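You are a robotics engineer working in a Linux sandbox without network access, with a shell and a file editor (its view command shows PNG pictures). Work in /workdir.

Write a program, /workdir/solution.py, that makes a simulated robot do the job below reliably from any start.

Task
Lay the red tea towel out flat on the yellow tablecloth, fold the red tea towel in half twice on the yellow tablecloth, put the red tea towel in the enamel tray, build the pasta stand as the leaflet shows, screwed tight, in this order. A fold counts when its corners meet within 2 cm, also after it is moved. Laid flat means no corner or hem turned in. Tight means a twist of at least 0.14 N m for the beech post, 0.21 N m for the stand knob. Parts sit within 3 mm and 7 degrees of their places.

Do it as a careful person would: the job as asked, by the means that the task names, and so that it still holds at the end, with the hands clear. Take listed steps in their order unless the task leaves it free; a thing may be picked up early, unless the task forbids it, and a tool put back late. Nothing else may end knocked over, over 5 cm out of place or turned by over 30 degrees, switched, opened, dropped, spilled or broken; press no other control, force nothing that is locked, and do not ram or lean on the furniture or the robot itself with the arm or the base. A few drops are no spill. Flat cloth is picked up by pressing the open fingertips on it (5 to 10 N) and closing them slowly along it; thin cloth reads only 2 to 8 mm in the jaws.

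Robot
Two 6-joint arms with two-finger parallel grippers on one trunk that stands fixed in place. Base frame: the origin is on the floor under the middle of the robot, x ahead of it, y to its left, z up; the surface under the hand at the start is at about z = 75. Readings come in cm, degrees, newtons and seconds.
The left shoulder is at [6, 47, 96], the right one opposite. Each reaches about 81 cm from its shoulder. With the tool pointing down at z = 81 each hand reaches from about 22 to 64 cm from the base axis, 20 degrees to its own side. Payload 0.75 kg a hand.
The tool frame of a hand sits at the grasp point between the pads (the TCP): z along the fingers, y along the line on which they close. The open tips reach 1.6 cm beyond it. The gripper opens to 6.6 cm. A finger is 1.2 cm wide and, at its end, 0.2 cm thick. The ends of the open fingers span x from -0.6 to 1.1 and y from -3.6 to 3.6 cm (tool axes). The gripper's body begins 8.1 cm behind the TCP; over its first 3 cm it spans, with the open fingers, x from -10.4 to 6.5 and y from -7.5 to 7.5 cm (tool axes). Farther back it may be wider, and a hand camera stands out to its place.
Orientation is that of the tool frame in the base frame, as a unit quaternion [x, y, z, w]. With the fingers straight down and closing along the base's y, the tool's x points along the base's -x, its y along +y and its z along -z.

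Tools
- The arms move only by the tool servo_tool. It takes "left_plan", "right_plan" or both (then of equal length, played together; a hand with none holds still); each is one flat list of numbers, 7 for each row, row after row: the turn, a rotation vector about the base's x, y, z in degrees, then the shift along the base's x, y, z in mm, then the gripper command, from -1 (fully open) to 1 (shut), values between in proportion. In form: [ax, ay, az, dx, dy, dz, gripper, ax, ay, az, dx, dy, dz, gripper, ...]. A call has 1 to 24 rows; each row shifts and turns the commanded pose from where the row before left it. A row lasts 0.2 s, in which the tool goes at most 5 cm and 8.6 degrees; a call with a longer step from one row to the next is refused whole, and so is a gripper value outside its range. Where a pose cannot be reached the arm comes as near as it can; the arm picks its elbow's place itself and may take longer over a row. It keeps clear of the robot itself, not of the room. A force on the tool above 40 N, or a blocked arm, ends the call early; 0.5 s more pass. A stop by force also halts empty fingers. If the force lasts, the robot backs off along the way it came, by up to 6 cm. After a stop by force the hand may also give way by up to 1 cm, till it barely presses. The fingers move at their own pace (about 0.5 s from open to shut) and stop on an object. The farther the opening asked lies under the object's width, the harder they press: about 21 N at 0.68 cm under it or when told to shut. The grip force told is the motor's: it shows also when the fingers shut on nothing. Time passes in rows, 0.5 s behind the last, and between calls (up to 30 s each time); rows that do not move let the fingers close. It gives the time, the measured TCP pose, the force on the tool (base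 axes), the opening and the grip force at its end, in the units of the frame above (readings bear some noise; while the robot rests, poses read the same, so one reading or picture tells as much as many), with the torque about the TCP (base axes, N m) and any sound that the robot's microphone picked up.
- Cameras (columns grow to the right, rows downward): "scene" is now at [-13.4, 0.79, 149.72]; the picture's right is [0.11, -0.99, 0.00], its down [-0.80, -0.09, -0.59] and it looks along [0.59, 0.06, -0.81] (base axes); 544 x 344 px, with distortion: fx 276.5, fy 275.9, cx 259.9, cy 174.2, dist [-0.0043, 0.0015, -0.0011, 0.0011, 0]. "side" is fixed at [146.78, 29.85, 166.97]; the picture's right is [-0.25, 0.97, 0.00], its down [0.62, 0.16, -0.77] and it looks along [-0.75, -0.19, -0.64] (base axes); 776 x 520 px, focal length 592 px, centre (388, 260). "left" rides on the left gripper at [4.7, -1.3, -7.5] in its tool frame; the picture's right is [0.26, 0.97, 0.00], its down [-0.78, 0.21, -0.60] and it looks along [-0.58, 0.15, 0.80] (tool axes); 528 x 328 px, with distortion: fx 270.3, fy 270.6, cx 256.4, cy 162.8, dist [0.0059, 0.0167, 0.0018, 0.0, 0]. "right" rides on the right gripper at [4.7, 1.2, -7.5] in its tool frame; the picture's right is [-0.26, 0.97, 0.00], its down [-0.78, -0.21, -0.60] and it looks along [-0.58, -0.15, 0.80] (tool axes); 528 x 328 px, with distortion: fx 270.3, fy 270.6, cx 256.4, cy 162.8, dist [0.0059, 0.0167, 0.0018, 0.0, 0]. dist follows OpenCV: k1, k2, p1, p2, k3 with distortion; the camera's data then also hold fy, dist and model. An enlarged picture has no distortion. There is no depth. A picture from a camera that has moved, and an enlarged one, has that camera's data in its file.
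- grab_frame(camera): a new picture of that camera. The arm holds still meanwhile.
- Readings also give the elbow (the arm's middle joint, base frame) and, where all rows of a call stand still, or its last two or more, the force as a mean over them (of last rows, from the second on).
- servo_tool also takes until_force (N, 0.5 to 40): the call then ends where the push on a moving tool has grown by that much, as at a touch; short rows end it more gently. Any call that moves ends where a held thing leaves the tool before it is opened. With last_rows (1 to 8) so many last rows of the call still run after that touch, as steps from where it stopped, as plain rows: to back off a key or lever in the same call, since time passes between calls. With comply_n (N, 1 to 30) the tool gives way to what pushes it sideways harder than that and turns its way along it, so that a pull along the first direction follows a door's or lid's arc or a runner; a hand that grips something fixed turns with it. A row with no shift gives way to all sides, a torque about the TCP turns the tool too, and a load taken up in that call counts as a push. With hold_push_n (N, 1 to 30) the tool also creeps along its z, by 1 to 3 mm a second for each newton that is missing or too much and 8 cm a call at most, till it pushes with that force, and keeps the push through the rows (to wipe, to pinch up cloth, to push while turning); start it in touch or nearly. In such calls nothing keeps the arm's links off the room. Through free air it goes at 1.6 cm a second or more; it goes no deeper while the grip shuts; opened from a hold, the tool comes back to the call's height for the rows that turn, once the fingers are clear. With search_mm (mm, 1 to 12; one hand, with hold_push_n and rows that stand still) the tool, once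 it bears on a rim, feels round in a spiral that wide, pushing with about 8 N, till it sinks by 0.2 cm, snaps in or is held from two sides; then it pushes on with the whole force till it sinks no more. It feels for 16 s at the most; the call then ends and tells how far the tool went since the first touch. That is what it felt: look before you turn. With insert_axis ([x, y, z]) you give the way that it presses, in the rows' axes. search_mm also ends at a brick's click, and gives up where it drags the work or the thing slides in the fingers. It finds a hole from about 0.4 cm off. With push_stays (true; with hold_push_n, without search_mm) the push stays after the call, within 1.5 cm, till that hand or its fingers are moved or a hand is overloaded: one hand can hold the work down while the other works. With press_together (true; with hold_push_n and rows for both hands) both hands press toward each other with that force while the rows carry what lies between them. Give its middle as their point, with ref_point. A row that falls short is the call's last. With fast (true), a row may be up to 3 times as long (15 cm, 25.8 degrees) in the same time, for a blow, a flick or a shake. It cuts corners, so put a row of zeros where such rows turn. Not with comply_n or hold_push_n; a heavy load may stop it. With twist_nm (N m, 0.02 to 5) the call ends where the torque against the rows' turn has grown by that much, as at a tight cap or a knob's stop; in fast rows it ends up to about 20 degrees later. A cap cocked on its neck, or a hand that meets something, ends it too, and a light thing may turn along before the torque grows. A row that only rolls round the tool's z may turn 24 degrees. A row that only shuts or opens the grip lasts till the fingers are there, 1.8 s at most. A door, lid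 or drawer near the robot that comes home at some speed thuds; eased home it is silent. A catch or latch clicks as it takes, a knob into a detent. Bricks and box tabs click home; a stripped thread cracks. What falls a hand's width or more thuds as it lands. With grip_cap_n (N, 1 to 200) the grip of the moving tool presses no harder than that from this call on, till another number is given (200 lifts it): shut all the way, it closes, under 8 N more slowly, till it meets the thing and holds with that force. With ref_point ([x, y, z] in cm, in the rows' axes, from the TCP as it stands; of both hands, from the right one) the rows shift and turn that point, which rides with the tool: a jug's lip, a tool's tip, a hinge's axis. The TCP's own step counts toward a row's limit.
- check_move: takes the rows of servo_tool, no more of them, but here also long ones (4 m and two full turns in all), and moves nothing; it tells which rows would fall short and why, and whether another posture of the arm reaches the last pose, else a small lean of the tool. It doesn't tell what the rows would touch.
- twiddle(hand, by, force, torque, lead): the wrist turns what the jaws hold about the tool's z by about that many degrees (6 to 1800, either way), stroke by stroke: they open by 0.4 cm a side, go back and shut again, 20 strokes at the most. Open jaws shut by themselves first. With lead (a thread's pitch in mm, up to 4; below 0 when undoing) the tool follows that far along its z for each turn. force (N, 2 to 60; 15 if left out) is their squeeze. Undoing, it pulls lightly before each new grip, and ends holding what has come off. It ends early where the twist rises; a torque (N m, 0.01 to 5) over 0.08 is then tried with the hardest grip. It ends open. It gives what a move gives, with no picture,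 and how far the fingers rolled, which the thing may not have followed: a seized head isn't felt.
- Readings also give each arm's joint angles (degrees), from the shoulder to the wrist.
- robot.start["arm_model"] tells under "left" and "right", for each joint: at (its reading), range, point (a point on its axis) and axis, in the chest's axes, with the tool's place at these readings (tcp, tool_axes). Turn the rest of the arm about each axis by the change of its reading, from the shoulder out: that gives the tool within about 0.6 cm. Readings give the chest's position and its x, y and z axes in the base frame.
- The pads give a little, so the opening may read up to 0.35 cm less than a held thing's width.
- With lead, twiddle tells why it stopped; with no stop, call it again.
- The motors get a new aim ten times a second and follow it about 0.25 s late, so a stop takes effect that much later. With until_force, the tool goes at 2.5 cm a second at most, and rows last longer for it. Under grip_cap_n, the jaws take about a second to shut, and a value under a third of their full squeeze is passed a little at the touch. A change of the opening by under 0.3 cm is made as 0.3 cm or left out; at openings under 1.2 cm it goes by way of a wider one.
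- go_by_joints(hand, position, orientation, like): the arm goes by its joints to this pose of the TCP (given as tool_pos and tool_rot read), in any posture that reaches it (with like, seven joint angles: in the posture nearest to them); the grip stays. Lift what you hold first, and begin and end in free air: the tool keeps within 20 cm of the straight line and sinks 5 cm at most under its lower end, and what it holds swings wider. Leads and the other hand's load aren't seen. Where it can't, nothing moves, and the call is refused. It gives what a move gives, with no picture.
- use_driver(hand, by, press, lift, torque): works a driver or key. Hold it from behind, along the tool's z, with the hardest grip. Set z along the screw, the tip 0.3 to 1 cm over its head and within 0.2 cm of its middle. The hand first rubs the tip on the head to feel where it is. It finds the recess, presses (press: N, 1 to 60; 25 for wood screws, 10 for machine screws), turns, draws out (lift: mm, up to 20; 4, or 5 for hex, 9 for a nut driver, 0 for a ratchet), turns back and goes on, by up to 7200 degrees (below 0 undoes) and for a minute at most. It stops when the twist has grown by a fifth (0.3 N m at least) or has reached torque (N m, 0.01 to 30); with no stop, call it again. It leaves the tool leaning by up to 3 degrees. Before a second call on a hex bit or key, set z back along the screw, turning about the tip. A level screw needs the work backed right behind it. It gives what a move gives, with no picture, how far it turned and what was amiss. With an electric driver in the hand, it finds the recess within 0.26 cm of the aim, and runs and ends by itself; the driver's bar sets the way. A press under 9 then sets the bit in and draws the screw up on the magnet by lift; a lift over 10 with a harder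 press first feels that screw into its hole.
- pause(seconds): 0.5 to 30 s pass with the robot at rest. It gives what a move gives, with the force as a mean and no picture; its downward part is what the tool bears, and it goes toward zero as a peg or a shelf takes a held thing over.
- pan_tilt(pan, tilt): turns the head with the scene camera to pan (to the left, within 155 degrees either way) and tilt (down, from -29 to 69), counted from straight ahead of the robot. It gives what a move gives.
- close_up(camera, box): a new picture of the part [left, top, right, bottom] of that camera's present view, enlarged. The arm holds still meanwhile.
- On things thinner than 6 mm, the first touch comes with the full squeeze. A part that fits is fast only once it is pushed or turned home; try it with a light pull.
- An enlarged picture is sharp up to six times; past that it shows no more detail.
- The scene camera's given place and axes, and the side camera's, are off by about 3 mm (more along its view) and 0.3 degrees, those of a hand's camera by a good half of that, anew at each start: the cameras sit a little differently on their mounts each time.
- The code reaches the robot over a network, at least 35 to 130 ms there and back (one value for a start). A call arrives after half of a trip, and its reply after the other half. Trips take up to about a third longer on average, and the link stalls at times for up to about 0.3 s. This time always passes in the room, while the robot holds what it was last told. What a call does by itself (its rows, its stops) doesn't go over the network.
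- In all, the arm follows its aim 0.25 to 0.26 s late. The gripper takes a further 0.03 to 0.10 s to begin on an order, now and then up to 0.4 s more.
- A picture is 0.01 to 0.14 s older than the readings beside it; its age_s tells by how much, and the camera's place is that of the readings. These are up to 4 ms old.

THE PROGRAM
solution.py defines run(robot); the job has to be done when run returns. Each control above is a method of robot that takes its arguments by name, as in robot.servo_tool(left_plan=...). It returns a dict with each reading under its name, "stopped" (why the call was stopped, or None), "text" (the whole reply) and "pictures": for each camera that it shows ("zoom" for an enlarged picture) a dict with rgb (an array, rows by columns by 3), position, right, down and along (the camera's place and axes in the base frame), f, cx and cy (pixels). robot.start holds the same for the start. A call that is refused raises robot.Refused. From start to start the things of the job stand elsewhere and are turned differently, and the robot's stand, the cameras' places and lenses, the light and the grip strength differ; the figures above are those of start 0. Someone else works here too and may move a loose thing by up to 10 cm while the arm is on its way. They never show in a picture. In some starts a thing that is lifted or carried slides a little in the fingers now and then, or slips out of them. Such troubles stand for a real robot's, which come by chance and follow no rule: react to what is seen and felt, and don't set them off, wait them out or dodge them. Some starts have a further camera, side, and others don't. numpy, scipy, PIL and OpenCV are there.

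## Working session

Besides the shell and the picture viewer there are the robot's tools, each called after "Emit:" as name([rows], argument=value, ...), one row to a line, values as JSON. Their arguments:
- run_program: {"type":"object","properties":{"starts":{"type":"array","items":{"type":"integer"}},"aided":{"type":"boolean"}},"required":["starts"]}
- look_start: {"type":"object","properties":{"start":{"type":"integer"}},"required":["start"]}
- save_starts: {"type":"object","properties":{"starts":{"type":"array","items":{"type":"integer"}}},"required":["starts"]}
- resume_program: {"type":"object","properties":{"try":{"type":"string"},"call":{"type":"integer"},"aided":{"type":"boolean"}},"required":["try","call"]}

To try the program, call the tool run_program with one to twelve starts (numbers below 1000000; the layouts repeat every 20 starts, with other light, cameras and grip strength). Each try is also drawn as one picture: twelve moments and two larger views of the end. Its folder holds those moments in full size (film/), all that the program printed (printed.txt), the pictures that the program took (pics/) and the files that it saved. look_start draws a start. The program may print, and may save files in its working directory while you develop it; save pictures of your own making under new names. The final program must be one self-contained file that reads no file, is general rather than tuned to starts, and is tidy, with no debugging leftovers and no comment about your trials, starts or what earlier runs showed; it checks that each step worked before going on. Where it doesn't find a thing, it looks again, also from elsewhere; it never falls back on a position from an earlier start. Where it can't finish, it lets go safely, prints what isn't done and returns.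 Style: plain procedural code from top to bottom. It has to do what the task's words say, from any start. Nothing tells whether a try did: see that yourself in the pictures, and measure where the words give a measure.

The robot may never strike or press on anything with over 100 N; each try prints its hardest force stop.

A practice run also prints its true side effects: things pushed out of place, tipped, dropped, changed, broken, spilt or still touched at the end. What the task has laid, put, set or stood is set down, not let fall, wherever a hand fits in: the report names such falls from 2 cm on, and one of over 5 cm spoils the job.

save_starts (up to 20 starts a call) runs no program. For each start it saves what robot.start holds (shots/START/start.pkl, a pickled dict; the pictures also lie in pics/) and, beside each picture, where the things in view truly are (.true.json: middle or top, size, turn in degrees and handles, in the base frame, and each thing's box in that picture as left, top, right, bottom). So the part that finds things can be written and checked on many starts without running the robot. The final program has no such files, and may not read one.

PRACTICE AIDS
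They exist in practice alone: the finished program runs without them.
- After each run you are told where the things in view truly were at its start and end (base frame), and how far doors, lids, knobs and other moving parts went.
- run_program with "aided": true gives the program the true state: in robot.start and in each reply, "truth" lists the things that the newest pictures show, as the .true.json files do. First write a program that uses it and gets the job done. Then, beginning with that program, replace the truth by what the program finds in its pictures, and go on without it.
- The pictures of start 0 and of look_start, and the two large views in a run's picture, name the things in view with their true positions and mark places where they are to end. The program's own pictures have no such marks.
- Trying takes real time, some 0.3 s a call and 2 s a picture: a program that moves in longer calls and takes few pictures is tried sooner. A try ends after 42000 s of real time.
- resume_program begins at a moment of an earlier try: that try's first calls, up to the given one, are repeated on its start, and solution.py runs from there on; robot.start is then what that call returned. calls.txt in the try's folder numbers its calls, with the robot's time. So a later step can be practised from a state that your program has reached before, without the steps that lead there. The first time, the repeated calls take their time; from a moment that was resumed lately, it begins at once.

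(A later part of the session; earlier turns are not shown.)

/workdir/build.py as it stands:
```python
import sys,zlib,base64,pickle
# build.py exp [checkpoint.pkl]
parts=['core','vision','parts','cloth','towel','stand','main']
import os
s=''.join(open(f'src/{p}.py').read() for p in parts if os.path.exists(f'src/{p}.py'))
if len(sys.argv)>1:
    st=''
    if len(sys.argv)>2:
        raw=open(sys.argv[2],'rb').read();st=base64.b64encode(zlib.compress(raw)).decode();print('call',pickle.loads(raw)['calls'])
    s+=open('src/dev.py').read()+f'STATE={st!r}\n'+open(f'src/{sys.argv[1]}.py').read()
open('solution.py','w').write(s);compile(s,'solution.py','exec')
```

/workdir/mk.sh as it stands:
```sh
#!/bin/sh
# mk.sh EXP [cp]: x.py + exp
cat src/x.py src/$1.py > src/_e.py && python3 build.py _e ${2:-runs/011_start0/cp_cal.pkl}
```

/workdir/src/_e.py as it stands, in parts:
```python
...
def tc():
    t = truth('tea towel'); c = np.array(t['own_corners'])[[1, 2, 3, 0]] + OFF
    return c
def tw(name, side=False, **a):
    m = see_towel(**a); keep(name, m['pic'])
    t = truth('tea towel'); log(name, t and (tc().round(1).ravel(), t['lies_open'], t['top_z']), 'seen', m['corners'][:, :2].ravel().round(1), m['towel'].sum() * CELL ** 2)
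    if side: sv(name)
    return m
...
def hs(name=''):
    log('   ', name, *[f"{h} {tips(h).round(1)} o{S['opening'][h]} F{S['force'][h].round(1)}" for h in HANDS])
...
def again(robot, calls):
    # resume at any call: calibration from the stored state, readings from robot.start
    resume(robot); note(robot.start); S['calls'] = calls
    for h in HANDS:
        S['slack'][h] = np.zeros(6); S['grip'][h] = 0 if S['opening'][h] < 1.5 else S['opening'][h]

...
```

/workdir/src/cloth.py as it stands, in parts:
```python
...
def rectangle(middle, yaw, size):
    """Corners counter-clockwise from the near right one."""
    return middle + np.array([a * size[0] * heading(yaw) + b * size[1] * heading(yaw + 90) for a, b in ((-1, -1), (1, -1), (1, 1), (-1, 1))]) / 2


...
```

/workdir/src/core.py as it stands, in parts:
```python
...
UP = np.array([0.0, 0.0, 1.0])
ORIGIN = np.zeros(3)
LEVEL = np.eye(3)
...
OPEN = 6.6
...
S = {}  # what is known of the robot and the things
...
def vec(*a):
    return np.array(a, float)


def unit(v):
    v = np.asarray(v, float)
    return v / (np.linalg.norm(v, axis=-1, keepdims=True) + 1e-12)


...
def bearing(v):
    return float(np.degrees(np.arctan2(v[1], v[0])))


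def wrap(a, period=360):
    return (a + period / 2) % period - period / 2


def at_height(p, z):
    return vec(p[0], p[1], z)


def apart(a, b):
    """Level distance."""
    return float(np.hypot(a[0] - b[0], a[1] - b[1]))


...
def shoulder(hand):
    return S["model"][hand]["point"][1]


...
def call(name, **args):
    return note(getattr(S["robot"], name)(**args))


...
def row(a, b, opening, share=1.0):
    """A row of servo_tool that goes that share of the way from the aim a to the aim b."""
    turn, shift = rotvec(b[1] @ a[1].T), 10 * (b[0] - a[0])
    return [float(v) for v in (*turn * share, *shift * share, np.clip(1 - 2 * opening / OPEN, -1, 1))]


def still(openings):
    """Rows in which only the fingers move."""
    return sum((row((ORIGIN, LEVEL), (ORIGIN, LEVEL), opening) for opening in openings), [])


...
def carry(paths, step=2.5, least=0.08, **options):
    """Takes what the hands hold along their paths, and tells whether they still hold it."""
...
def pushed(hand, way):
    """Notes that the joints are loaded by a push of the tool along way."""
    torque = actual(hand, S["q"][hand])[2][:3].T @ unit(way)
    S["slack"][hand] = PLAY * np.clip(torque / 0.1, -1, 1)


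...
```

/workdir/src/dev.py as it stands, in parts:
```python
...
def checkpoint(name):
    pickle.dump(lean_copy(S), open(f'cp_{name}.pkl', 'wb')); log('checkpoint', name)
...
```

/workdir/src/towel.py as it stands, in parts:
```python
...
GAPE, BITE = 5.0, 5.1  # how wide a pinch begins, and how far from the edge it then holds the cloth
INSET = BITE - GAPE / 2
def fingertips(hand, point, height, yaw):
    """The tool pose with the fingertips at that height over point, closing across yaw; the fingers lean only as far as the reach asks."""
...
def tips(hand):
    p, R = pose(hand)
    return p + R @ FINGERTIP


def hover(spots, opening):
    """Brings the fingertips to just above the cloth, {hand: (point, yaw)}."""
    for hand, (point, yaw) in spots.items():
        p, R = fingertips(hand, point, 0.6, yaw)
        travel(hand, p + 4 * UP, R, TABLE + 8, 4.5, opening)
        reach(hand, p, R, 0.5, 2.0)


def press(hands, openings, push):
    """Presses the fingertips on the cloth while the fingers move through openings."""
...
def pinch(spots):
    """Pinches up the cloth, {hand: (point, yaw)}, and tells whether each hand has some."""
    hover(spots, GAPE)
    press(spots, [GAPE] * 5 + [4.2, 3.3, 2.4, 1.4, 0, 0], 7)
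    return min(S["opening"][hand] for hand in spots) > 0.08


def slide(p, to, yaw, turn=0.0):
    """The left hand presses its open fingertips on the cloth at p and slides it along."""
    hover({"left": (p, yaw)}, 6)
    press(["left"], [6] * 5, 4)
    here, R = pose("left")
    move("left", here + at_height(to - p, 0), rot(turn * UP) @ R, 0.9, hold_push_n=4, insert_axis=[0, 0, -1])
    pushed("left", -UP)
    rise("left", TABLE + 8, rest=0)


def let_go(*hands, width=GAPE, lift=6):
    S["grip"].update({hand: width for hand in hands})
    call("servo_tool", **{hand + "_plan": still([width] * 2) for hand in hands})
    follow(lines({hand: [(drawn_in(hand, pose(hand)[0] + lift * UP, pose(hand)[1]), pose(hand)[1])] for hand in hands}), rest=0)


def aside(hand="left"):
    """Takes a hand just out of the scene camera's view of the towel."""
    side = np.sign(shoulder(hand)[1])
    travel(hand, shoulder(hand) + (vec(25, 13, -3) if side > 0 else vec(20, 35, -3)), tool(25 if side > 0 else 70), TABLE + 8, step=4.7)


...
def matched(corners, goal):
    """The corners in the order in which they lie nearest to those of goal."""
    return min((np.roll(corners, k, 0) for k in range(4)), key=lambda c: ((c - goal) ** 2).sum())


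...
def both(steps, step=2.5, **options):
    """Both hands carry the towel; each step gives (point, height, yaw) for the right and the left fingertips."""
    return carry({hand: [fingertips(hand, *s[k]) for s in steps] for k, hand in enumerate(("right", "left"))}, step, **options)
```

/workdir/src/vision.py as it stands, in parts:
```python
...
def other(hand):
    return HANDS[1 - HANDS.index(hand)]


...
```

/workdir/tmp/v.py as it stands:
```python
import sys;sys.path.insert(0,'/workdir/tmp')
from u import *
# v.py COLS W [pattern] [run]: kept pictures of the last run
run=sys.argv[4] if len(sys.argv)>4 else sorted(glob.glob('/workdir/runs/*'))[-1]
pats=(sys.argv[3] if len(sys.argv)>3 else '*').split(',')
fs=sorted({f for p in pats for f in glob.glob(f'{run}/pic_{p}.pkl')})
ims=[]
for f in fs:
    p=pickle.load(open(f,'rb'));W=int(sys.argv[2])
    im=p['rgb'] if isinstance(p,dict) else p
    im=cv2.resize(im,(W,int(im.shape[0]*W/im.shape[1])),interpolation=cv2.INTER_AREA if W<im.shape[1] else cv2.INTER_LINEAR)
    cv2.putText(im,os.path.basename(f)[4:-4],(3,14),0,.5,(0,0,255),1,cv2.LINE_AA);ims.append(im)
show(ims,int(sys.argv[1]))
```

View /workdir/tmp/m.png

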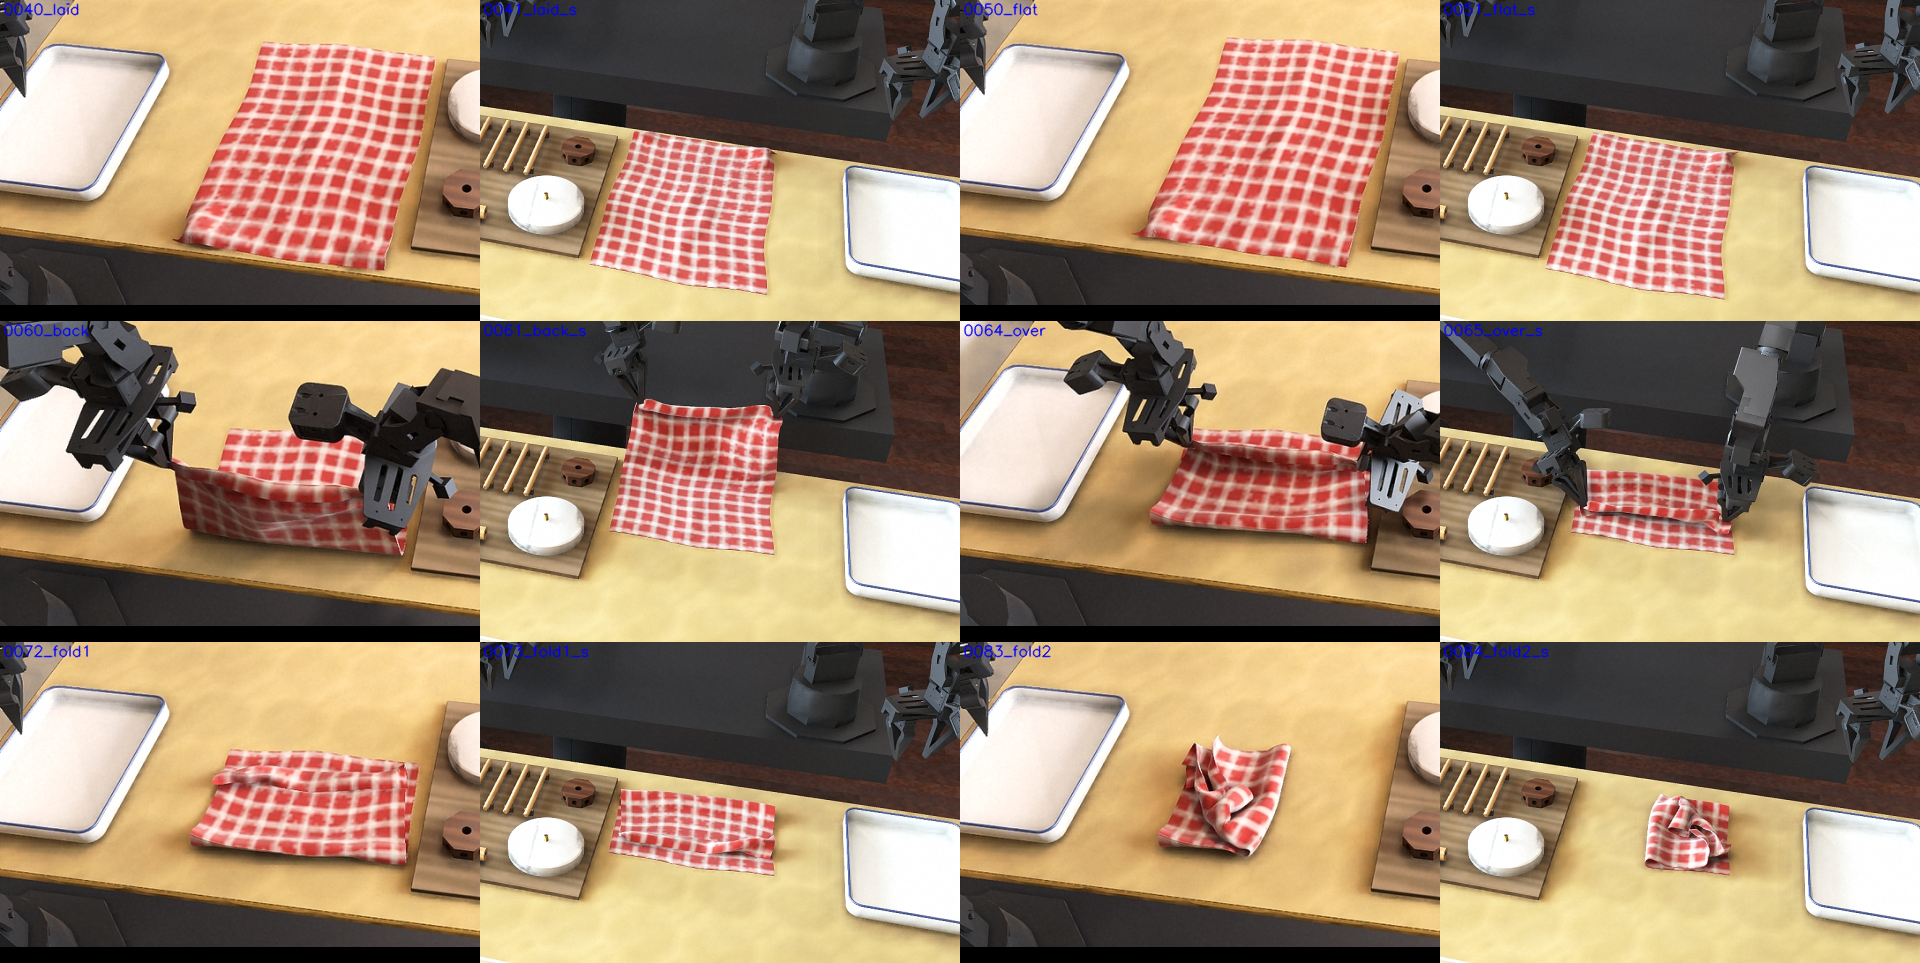

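```bash
cd /workdir
cat > src/e13.py <<'E'

def run(robot):
    again(robot, 51); Y = 13.2
    def edge(x, h, y=2.0, dx=0, dh=0): return (vec(x, Y + y, 0), h, 90), (vec(x + dx, Y + y + span, 0), h + dh, 90)
    tw('flat')
    c = tc(); v = unit(at_height(c[3] - c[0], 0)); u = np.cross(v, UP); yaw = bearing(v)
    if not pinch(dict(right=(c[0] + INSET * u + 1.0 * v, yaw), left=(c[3] + INSET * u - 1.5 * v, yaw))): return hs('empty')
    hs('pinched')
    span = apart(tips('left'), tips('right')); inset = (tips('right') - c[0]) @ v
    if not both([((tips('right'), 2, yaw), (tips('left'), 2, yaw)), edge(31, 12), edge(28, 26), edge(26, 35)], 3.5): return hs('lost')
    both([edge(26, 34.5)], 1); call('pause', seconds=1); hs('hang'); tw('hang', 1)
    both([edge(28, 33), edge(33, 28), edge(44, 17.5), edge(44, 15)], 2); hs('half'); tw('half', 1); checkpoint('half')
    t = tc(); v = unit(at_height(t[2] - t[1], 0)); u = np.cross(v, UP); yaw = bearing(v)
    o = (t[1] + t[2]) / 2 - (27.1 / 2 - inset) * v
    def over(d, h): return (o + d * u, h, yaw), (o + d * u + span * v, h, yaw)
    both([over(14, 11.5), over(9, 7), over(BITE, 3.2)], 2); both([over(BITE, 3)], 1); hs('over'); tw('over', 1)
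    let_go('left', 'right'); aside('right'); aside(); m = tw('fold1', 1); checkpoint('fold1')
    t = tc(); a, b = (t[0] + t[1]) / 2, (t[2] + t[3]) / 2; v = unit(at_height(b - a, 0)); u = np.cross(v, UP); yaw = bearing(u)
    p = (a + b) / 2 + 8 * u
    if not pinch(dict(left=(p, yaw))): return hs('empty')
    hs('pinched')
    def one(*path): return carry({'left': [fingertips('left', p + d * v, h, yaw) for d, h in path]}, 2)
    one((0, 2), (-5, 15)); hs('up'); tw('up', 1)
    one((-4, 12.5), (0, 8.5), (6, 3)); hs('down'); tw('down', 1)
    let_go('left'); aside(); m = tw('fold2', 1); checkpoint('fold2')
E
./mk.sh e13 runs/019_start0/cp_laid.pkl
```

```text
call 39
```

Emit:
resume_program(try="022_start0", call=51, aided=true)

```text
start 0: the program ran to its end; ended at 173 s after 43 calls; force stops 0; side effects: towel tray was pushed out of place; picture: runs/023_start0/film.png
truly, at the start (base frame, cm): red tea towel middle [46.5, 27.4, 76.0], its own corners [[29.7, 34.5, 75.1], [28.4, 21.3, 75.1], [63.8, 21.8, 75.1], [61.5, 36.3, 75.1]], 51% lying open; yellow tablecloth top [58.6, 16.1, 75.0], turned -90.0 degrees; towel tray top [39.6, 48.6, 75.4], turned -75.0 degrees; marble foot middle [50.1, 3.1, 77.6], turned -90.0 degrees; walnut hub middle [34.6, 5.1, 77.0], turned -90.0 degrees; brass washer middle [49.1, -12.9, 76.9], turned -90.0 degrees; drying rod middle [36.1, -2.4, 77.1], turned -90.0 degrees; drying rod middle [36.1, -6.2, 77.1], turned -90.0 degrees; drying rod middle [36.1, -10.0, 77.1], turned -90.0 degrees; drying rod middle [36.1, -13.8, 77.1], turned -90.0 degrees; drying rod middle [36.1, -17.6, 77.1], turned -90.0 degrees; drying rod middle [36.1, -21.4, 77.1], turned -90.0 degrees; drying rod middle [36.1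, -25.2, 77.1], turned -90.0 degrees; drying rod middle [36.1, -29.0, 77.1], turned -90.0 degrees; beech post middle [55.6, -17.8, 77.7], turned 0.0 degrees; stand knob middle [49.1, -20.9, 77.4], turned -90.0 degrees
truly, at the end (base frame, cm): red tea towel middle [35.5, 27.4, 76.4], its own corners [[37.3, 24.2, 76.2], [30.7, 22.1, 75.2], [27.1, 13.7, 75.2], [29.0, 41.1, 75.3]], 35% lying open; yellow tablecloth top [58.6, 16.1, 75.0], turned -90.0 degrees; towel tray top [40.0, 62.4, 75.4], turned -90.0 degrees; marble foot middle [50.1, 3.1, 77.6], turned -90.0 degrees; walnut hub middle [34.6, 5.1, 77.0], turned -90.0 degrees; brass washer middle [49.1, -12.9, 76.9], turned -90.0 degrees; drying rod middle [36.1, -2.4, 77.1], turned -90.0 degrees; drying rod middle [36.1, -6.2, 77.1], turned -90.0 degrees; drying rod middle [36.1, -10.0, 77.1], turned -90.0 degrees; drying rod middle [36.1, -13.8, 77.1], turned -90.0 degrees; drying rod middle [36.1, -17.6, 77.1], turned -90.0 degrees; drying rod middle [36.1, -21.4, 77.1], turned -90.0 degrees; drying rod middle [36.1, -25.2, 77.1], turned -90.0 degrees; drying rod middle [36.1, -29.0, 77.1], turned -90.0 degrees; beech post middle [55.6, -17.8, 77.7], turned 0.0 degrees; stand knob middle [49.1, -20.9, 77.4], turned -90.0 degrees
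```

```bash
cd /workdir && cat runs/023_start0/log.txt; python3 tmp/v.py 4 480
```

```text
[100#52 102] flat (array([24.2, 13.8, 75.1, 61.9, 12.8, 75.1, 61.4, 40.8, 75.1, 24.6, 41.4, 75.9]), 1.0, 76.5) seen [61.  40.8 25.2 40.8 24.8 14.  61.6 13. ] 1009.64
[121#60 170]     pinched left [27.7 39.6 75. ] o0.47 F[ 3.2 -1.   9. ] right [27.  15.1 75.5] o0.32 F[-1.6 -5.6  8.8]
[128#63 196]     hang left [ 26.1  39.7 109.6] o0.4 F[ 3.8 -2.   3.6] right [ 26.   15.4 110.2] o0.22 F[ 4.1 12.6  4.1]
[128#64 198] hang (array([ 24.6,  16. , 109.1,  24.7,  15. ,  76.9,  27.5,  41.8,  77.4,  26.1,  41.6, 110.5]), 0.13, 111.6) seen [60.  69.8 29.2 43.4 26.8 15.2 61.8 29.4] 1151.8
[132#66 215]     half left [43.9 39.6 89.5] o0.4 F[1.3 0.1 2.2] right [43.6 14.4 89.9] o0.22 F[ -6.7 -11.1  -0.7]
[132#67 216] half (array([42.4, 15. , 88.5, 27.3, 13.8, 75.2, 29.1, 41.6, 75.1, 43.8, 41.2, 90.3]), 0.52, 91.3) seen [27.8 13.8 57.8 18.4 59.  48.2 29.  41.2] 859.2
[132#68 217] checkpoint half
[136#70 232]     over left [33.6 39.7 77.7] o0.4 F[-2.2  0.9  1.8] right [32.6 15.1 78. ] o0.22 F[ -5.2 -12.3   1.4]
[136#71 233] over (array([31.1, 15.6, 76.9, 27.3, 13.8, 75.3, 29.1, 41.6, 75.1, 33.6, 41.4, 78.6]), 0.5, 79.6) seen [47.4 41.2 29.2 41.2 27.4 14.4 40.8 18.2] 396.32
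[147#78 251] fold1 (array([29.6, 14.8, 75.3, 27.3, 13.8, 75.3, 29.1, 41.6, 75.1, 28.5, 40.8, 76. ]), 0.5, 77.9) seen [27.4 14.2 45.4 12.8 47.4 41.2 29.  41.2] 528.04
[147#79 252] checkpoint fold1
[161#83 297]     pinched left [36.8 27.6 75.1] o0.54 F[0.7 0.5 9.5] right [ 25.9 -12.5  92.6] o5.0 F[0.4 1.  2.8]
[163#84 311]     up left [36.9 22.5 89.8] o0.22 F[-0.1  0.7 -3.8] right [ 25.9 -12.5  92.6] o5.0 F[0.3 0.6 2.2]
[163#85 312] up (array([31.4, 22.4, 77.1, 27.5, 14. , 75.2, 29.4, 41.2, 75.5, 35.2, 24.2, 76.1]), 0.31, 91.7) seen [27.6 14.2 44.  13.8 51.6 25.4 29.8 41.4] 457.96
[167#87 324]     down left [36.6 33.3 78.6] o0.22 F[ 0.8 -1.8  3.2] right [ 25.9 -12.5  92.6] o5.0 F[0.7 0.6 3.6]
[167#88 325] down (array([31.1, 22.4, 75.2, 27.5, 14. , 75.2, 29.4, 41.4, 75.3, 37.6, 24.6, 76.3]), 0.35, 80.5) seen [27.6 14.2 37.8 14.6 46.2 30.8 30.  41.4] 367.44
[172#93 338] fold2 (array([31.1, 22.4, 75.2, 27.5, 14. , 75.2, 29.4, 41.4, 75.3, 37.7, 24.4, 76.2]), 0.35, 81.0) seen [27.6 14.2 38.  14.4 46.6 31.8 29.8 41.4] 380.6
[172#94 339] checkpoint fold2
```

View /workdir/tmp/m.png

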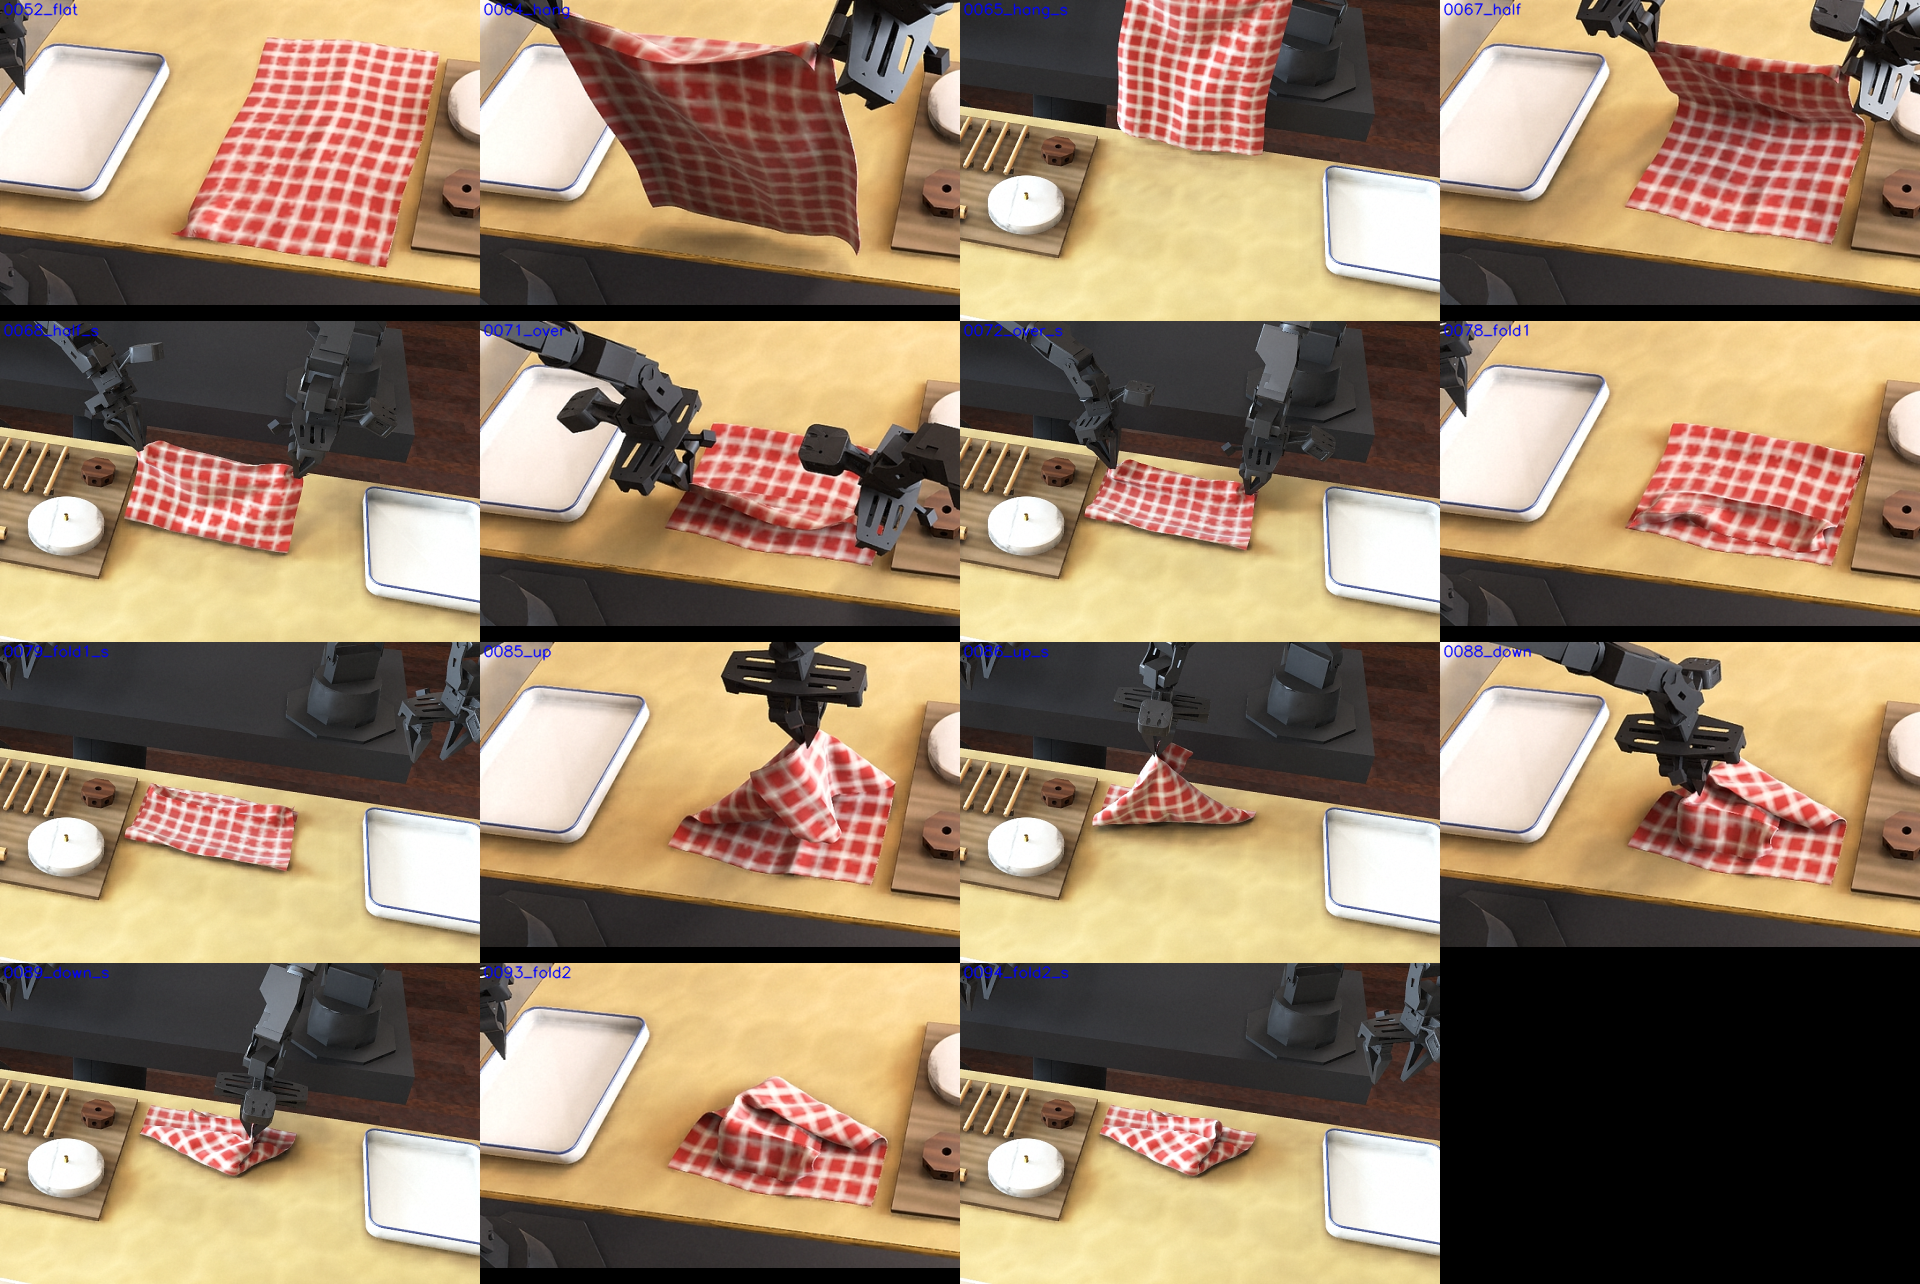

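```bash
cd /workdir
python3 - <<'E'
s=open('src/towel.py').read()
a=s.index('def slide(')
s=s[:a]+'''def gather(edge, inward, bite=4.7, gap=1.0):
    """The left hand pins all layers bite inside an edge with one finger, and sweeps the edge up to it with the other."""
    out, gape = bearing(edge - shoulder("left")), bite + gap
    yaw = out + wrap(bearing(inward) + 90 - out, 180)
    hover({"left": (edge + (bite - gape / 2) * inward, yaw)}, gape)
    press(["left"], [gape] * 4, 7)
    openings = list(np.linspace(gape, 1.3, 11)[1:]) + [0, 0, 0]
    shifts = np.r_[0.3, -np.diff([gape, *openings]) / 2][:-1] + np.r_[0, np.zeros(12)]
    rows = [row((ORIGIN, LEVEL), (by * inward, LEVEL), opening) for by, opening in zip(shifts, [gape] * 2 + openings)]
    rows += [still([0])] * 2
    for _ in range(3):
        if not call("servo_tool", left_plan=sum(rows, []), hold_push_n=7, insert_axis=[0, 0, -1])["stopped"]:
            break
        rows = [r for r in rows if (1 - r[6]) * OPEN / 2 < S["opening"]["left"] + 0.01]
    S["grip"]["left"] = 0
    pushed("left", -UP)
    return yaw


'''+s[a:]
open('src/towel.py','w').write(s)
E
cat > src/e14.py <<'E'

def one(p, v, yaw, *path, step=2): return carry({'left': [fingertips('left', p + d * v, h, yaw) for d, h in path]}, step)
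def run(robot):
    again(robot, 68); Y = 13.2
    span = apart(tips('left'), tips('right')) + 0.3; inset = 1.2
    tw('half')
    t = tc(); v = unit(at_height(t[2] - t[1], 0)); u = np.cross(v, UP); yaw = bearing(v)
    o = (t[1] + t[2]) / 2 - (27.1 / 2 - inset) * v
    def over(d, h): return (o + d * u, h, yaw), (o + d * u + span * v, h, yaw)
    both([over(14, 12), over(9, 8), over(BITE, 5.2)], 2); both([over(BITE, 5)], 1); hs('over'); tw('over')
    let_go('left', 'right', width=6.5, lift=3); aside('right'); aside(); m = tw('fold1', 1); checkpoint('fold1')
    t = tc(); v = unit(at_height(t[2] - t[1], 0)); u = np.cross(v, UP)
    c = matched(m['corners'], rectangle(m['corners'].mean(0), 0, (19, 27)))
    e = (c[2] + c[3]) / 2 - 0.7 * u
    yaw = gather(e, -v); hs('gathered'); tw('gathered', 1)
    p = at_height(e, 0)
    one(p, v, yaw, (-4.7, 2), (-7, 12), (-4, 22), (0, 24.5), step=3); call('pause', seconds=1); hs('hang'); tw('hang', 1)
    one(p, v, yaw, (-1.5, 23), (-6, 18.5), (-13, 12.5), (-13, 10.5)); hs('half'); tw('half2', 1)
    t = tc(); q = (t[0] + t[1]) / 2; q = p + ((q - p) @ v) * v
    one(q, v, yaw, (-9, 8), (-4.7, 5)); hs('over'); tw('over2')
    let_go('left', width=6.5, lift=3); aside(); m = tw('fold2', 1); checkpoint('fold2')
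E
./mk.sh e14 runs/019_start0/cp_laid.pkl
```

```text
call 39
```

Emit:
resume_program(try="023_start0", call=68, aided=true)

```text
start 0: the program ran to its end; ended at 178 s after 32 calls; force stops 0; side effects: towel tray was pushed out of place; picture: runs/024_start0/film.png
truly, at the start (base frame, cm): red tea towel middle [46.5, 27.4, 76.0], its own corners [[29.7, 34.5, 75.1], [28.4, 21.3, 75.1], [63.8, 21.8, 75.1], [61.5, 36.3, 75.1]], 51% lying open; yellow tablecloth top [58.6, 16.1, 75.0], turned -90.0 degrees; towel tray top [39.6, 48.6, 75.4], turned -75.0 degrees; marble foot middle [50.1, 3.1, 77.6], turned -90.0 degrees; walnut hub middle [34.6, 5.1, 77.0], turned -90.0 degrees; brass washer middle [49.1, -12.9, 76.9], turned -90.0 degrees; drying rod middle [36.1, -2.4, 77.1], turned -90.0 degrees; drying rod middle [36.1, -6.2, 77.1], turned -90.0 degrees; drying rod middle [36.1, -10.0, 77.1], turned -90.0 degrees; drying rod middle [36.1, -13.8, 77.1], turned -90.0 degrees; drying rod middle [36.1, -17.6, 77.1], turned -90.0 degrees; drying rod middle [36.1, -21.4, 77.1], turned -90.0 degrees; drying rod middle [36.1, -25.2, 77.1], turned -90.0 degrees; drying rod middle [36.1, -29.0, 77.1], turned -90.0 degrees; beech post middle [55.6, -17.8, 77.7], turned 0.0 degrees; stand knob middle [49.1, -20.9, 77.4], turned -90.0 degrees
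truly, at the end (base frame, cm): red tea towel middle [37.4, 34.1, 77.3], its own corners [[26.9, 37.8, 75.1], [31.8, 40.2, 75.1], [31.5, 42.0, 75.1], [29.4, 37.4, 75.1]], 21% lying open; yellow tablecloth top [58.6, 16.1, 75.0], turned -90.0 degrees; towel tray top [40.0, 62.4, 75.4], turned -90.0 degrees; marble foot middle [50.1, 3.1, 77.6], turned -90.0 degrees; walnut hub middle [34.6, 5.1, 77.0], turned -90.0 degrees; brass washer middle [49.1, -12.9, 76.9], turned -90.0 degrees; drying rod middle [36.1, -2.4, 77.1], turned -90.0 degrees; drying rod middle [36.1, -6.2, 77.1], turned -90.0 degrees; drying rod middle [36.1, -10.0, 77.1], turned -90.0 degrees; drying rod middle [36.1, -13.8, 77.1], turned -90.0 degrees; drying rod middle [36.1, -17.6, 77.1], turned -90.0 degrees; drying rod middle [36.1, -21.4, 77.1], turned -90.0 degrees; drying rod middle [36.1, -25.2, 77.1], turned -90.0 degrees; drying rod middle [36.1, -29.0, 77.1], turned -90.0 degrees; beech post middle [55.6, -17.8, 77.7], turned 0.0 degrees; stand knob middle [49.1, -20.9, 77.4], turned -90.0 degrees
```

```bash
cd /workdir && cat runs/024_start0/log.txt; python3 tmp/v.py 4 440
```

```text
[133#69 121] half (array([42.4, 15.2, 88.5, 27.3, 13.8, 75.2, 29.1, 41.6, 75.1, 43.8, 41.2, 90.3]), 0.52, 91.3) seen [27.8 13.8 57.8 18.4 59.  48.4 29.  41.2] 857.84
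[137#71 144]     over left [33.9 40.6 79.9] o0.29 F[-1.9 -0.4  0.1] right [32.5 15.  79.9] o0.22 F[-1.8 -2.1 -1. ]
[137#72 145] over (array([31.2, 16. , 78.6, 27.3, 13.8, 75.2, 29.1, 41.6, 75.1, 34. , 42.4, 80.7]), 0.47, 81.7) seen [29.2 41.2 27.4 14.4 42.6 18.8 46.4 41.2] 405.96
[146#78 170] fold1 (array([28.7, 15.4, 75.2, 27.3, 13.8, 75.2, 29.1, 41.6, 75.1, 27.5, 39.6, 75.1]), 0.47, 78.1) seen [27.4 14.2 44.8 13.  46.  40.8 28.  39.6] 500.28
[146#79 171] checkpoint fold1
[161#84 222]     gathered left [35.7 35.8 75.1] o0.68 F[-3.6  4.6  9.4] right [ 25.9 -12.5  92.5] o6.52 F[0.4 1.  2.7]
[161#85 224] gathered (array([28.7, 15.4, 75.2, 27.3, 13.8, 75.2, 31.1, 40.4, 76. , 26.7, 39. , 75.1]), 0.43, 78.1) seen [45.8 32.2 28.2 39.  27.4 14.2 44.8 12.6] 411.64
[166#88 247]     hang left [36.9 39.6 99.6] o0.32 F[ 1.  -0.6 -3.1] right [ 25.9 -12.5  92.5] o6.52 F[0.4 1.1 3. ]
[166#89 248] hang (array([32.4, 39.4, 76.4, 32.3, 41.6, 75.1, 31.7, 43.4, 99.6, 28. , 43. , 98.9]), 0.13, 102.0) seen [36.  43.8 42.  33.4 64.4 55.  45.6 53.6] 279.08
[170#91 263]     half left [35.4 27.4 85.6] o0.32 F[ 1.6 -1.6  3.4] right [ 25.9 -12.5  92.5] o6.52 F[0.3 1.4 3.1]
[170#92 264] half2 (array([32.2, 40.4, 75.1, 31.9, 42.2, 75.1, 29.9, 31. , 86. , 26.5, 30.4, 84.4]), 0.24, 88.1) seen [44.8 29.6 46.4 38.6 32.6 42.2 32.  29.8] 153.0
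[172#94 276]     over left [35.6 35.9 79.9] o0.32 F[ 0.1 -1.   3.2] right [ 25.9 -12.5  92.5] o6.52 F[0.5 1.  3.1]
[172#95 277] over2 (array([32.2, 40.4, 75.1, 31.9, 42.2, 75.1, 30.7, 39. , 78.8, 28.7, 39. , 76.5]), 0.2, 82.4) seen [35.  27.6 47.4 32.8 39.2 42.8 29.8 39.4] 165.2
[177#99 287] fold2 (array([32.2, 40.4, 75.1, 31.9, 42.2, 75.1, 29.8, 37.6, 75.1, 27.3, 38. , 75.1]), 0.21, 80.9) seen [45.2 28.2 47.8 40.2 32.4 42.2 34.8 27.6] 213.32
[177#100 288] checkpoint fold2
```

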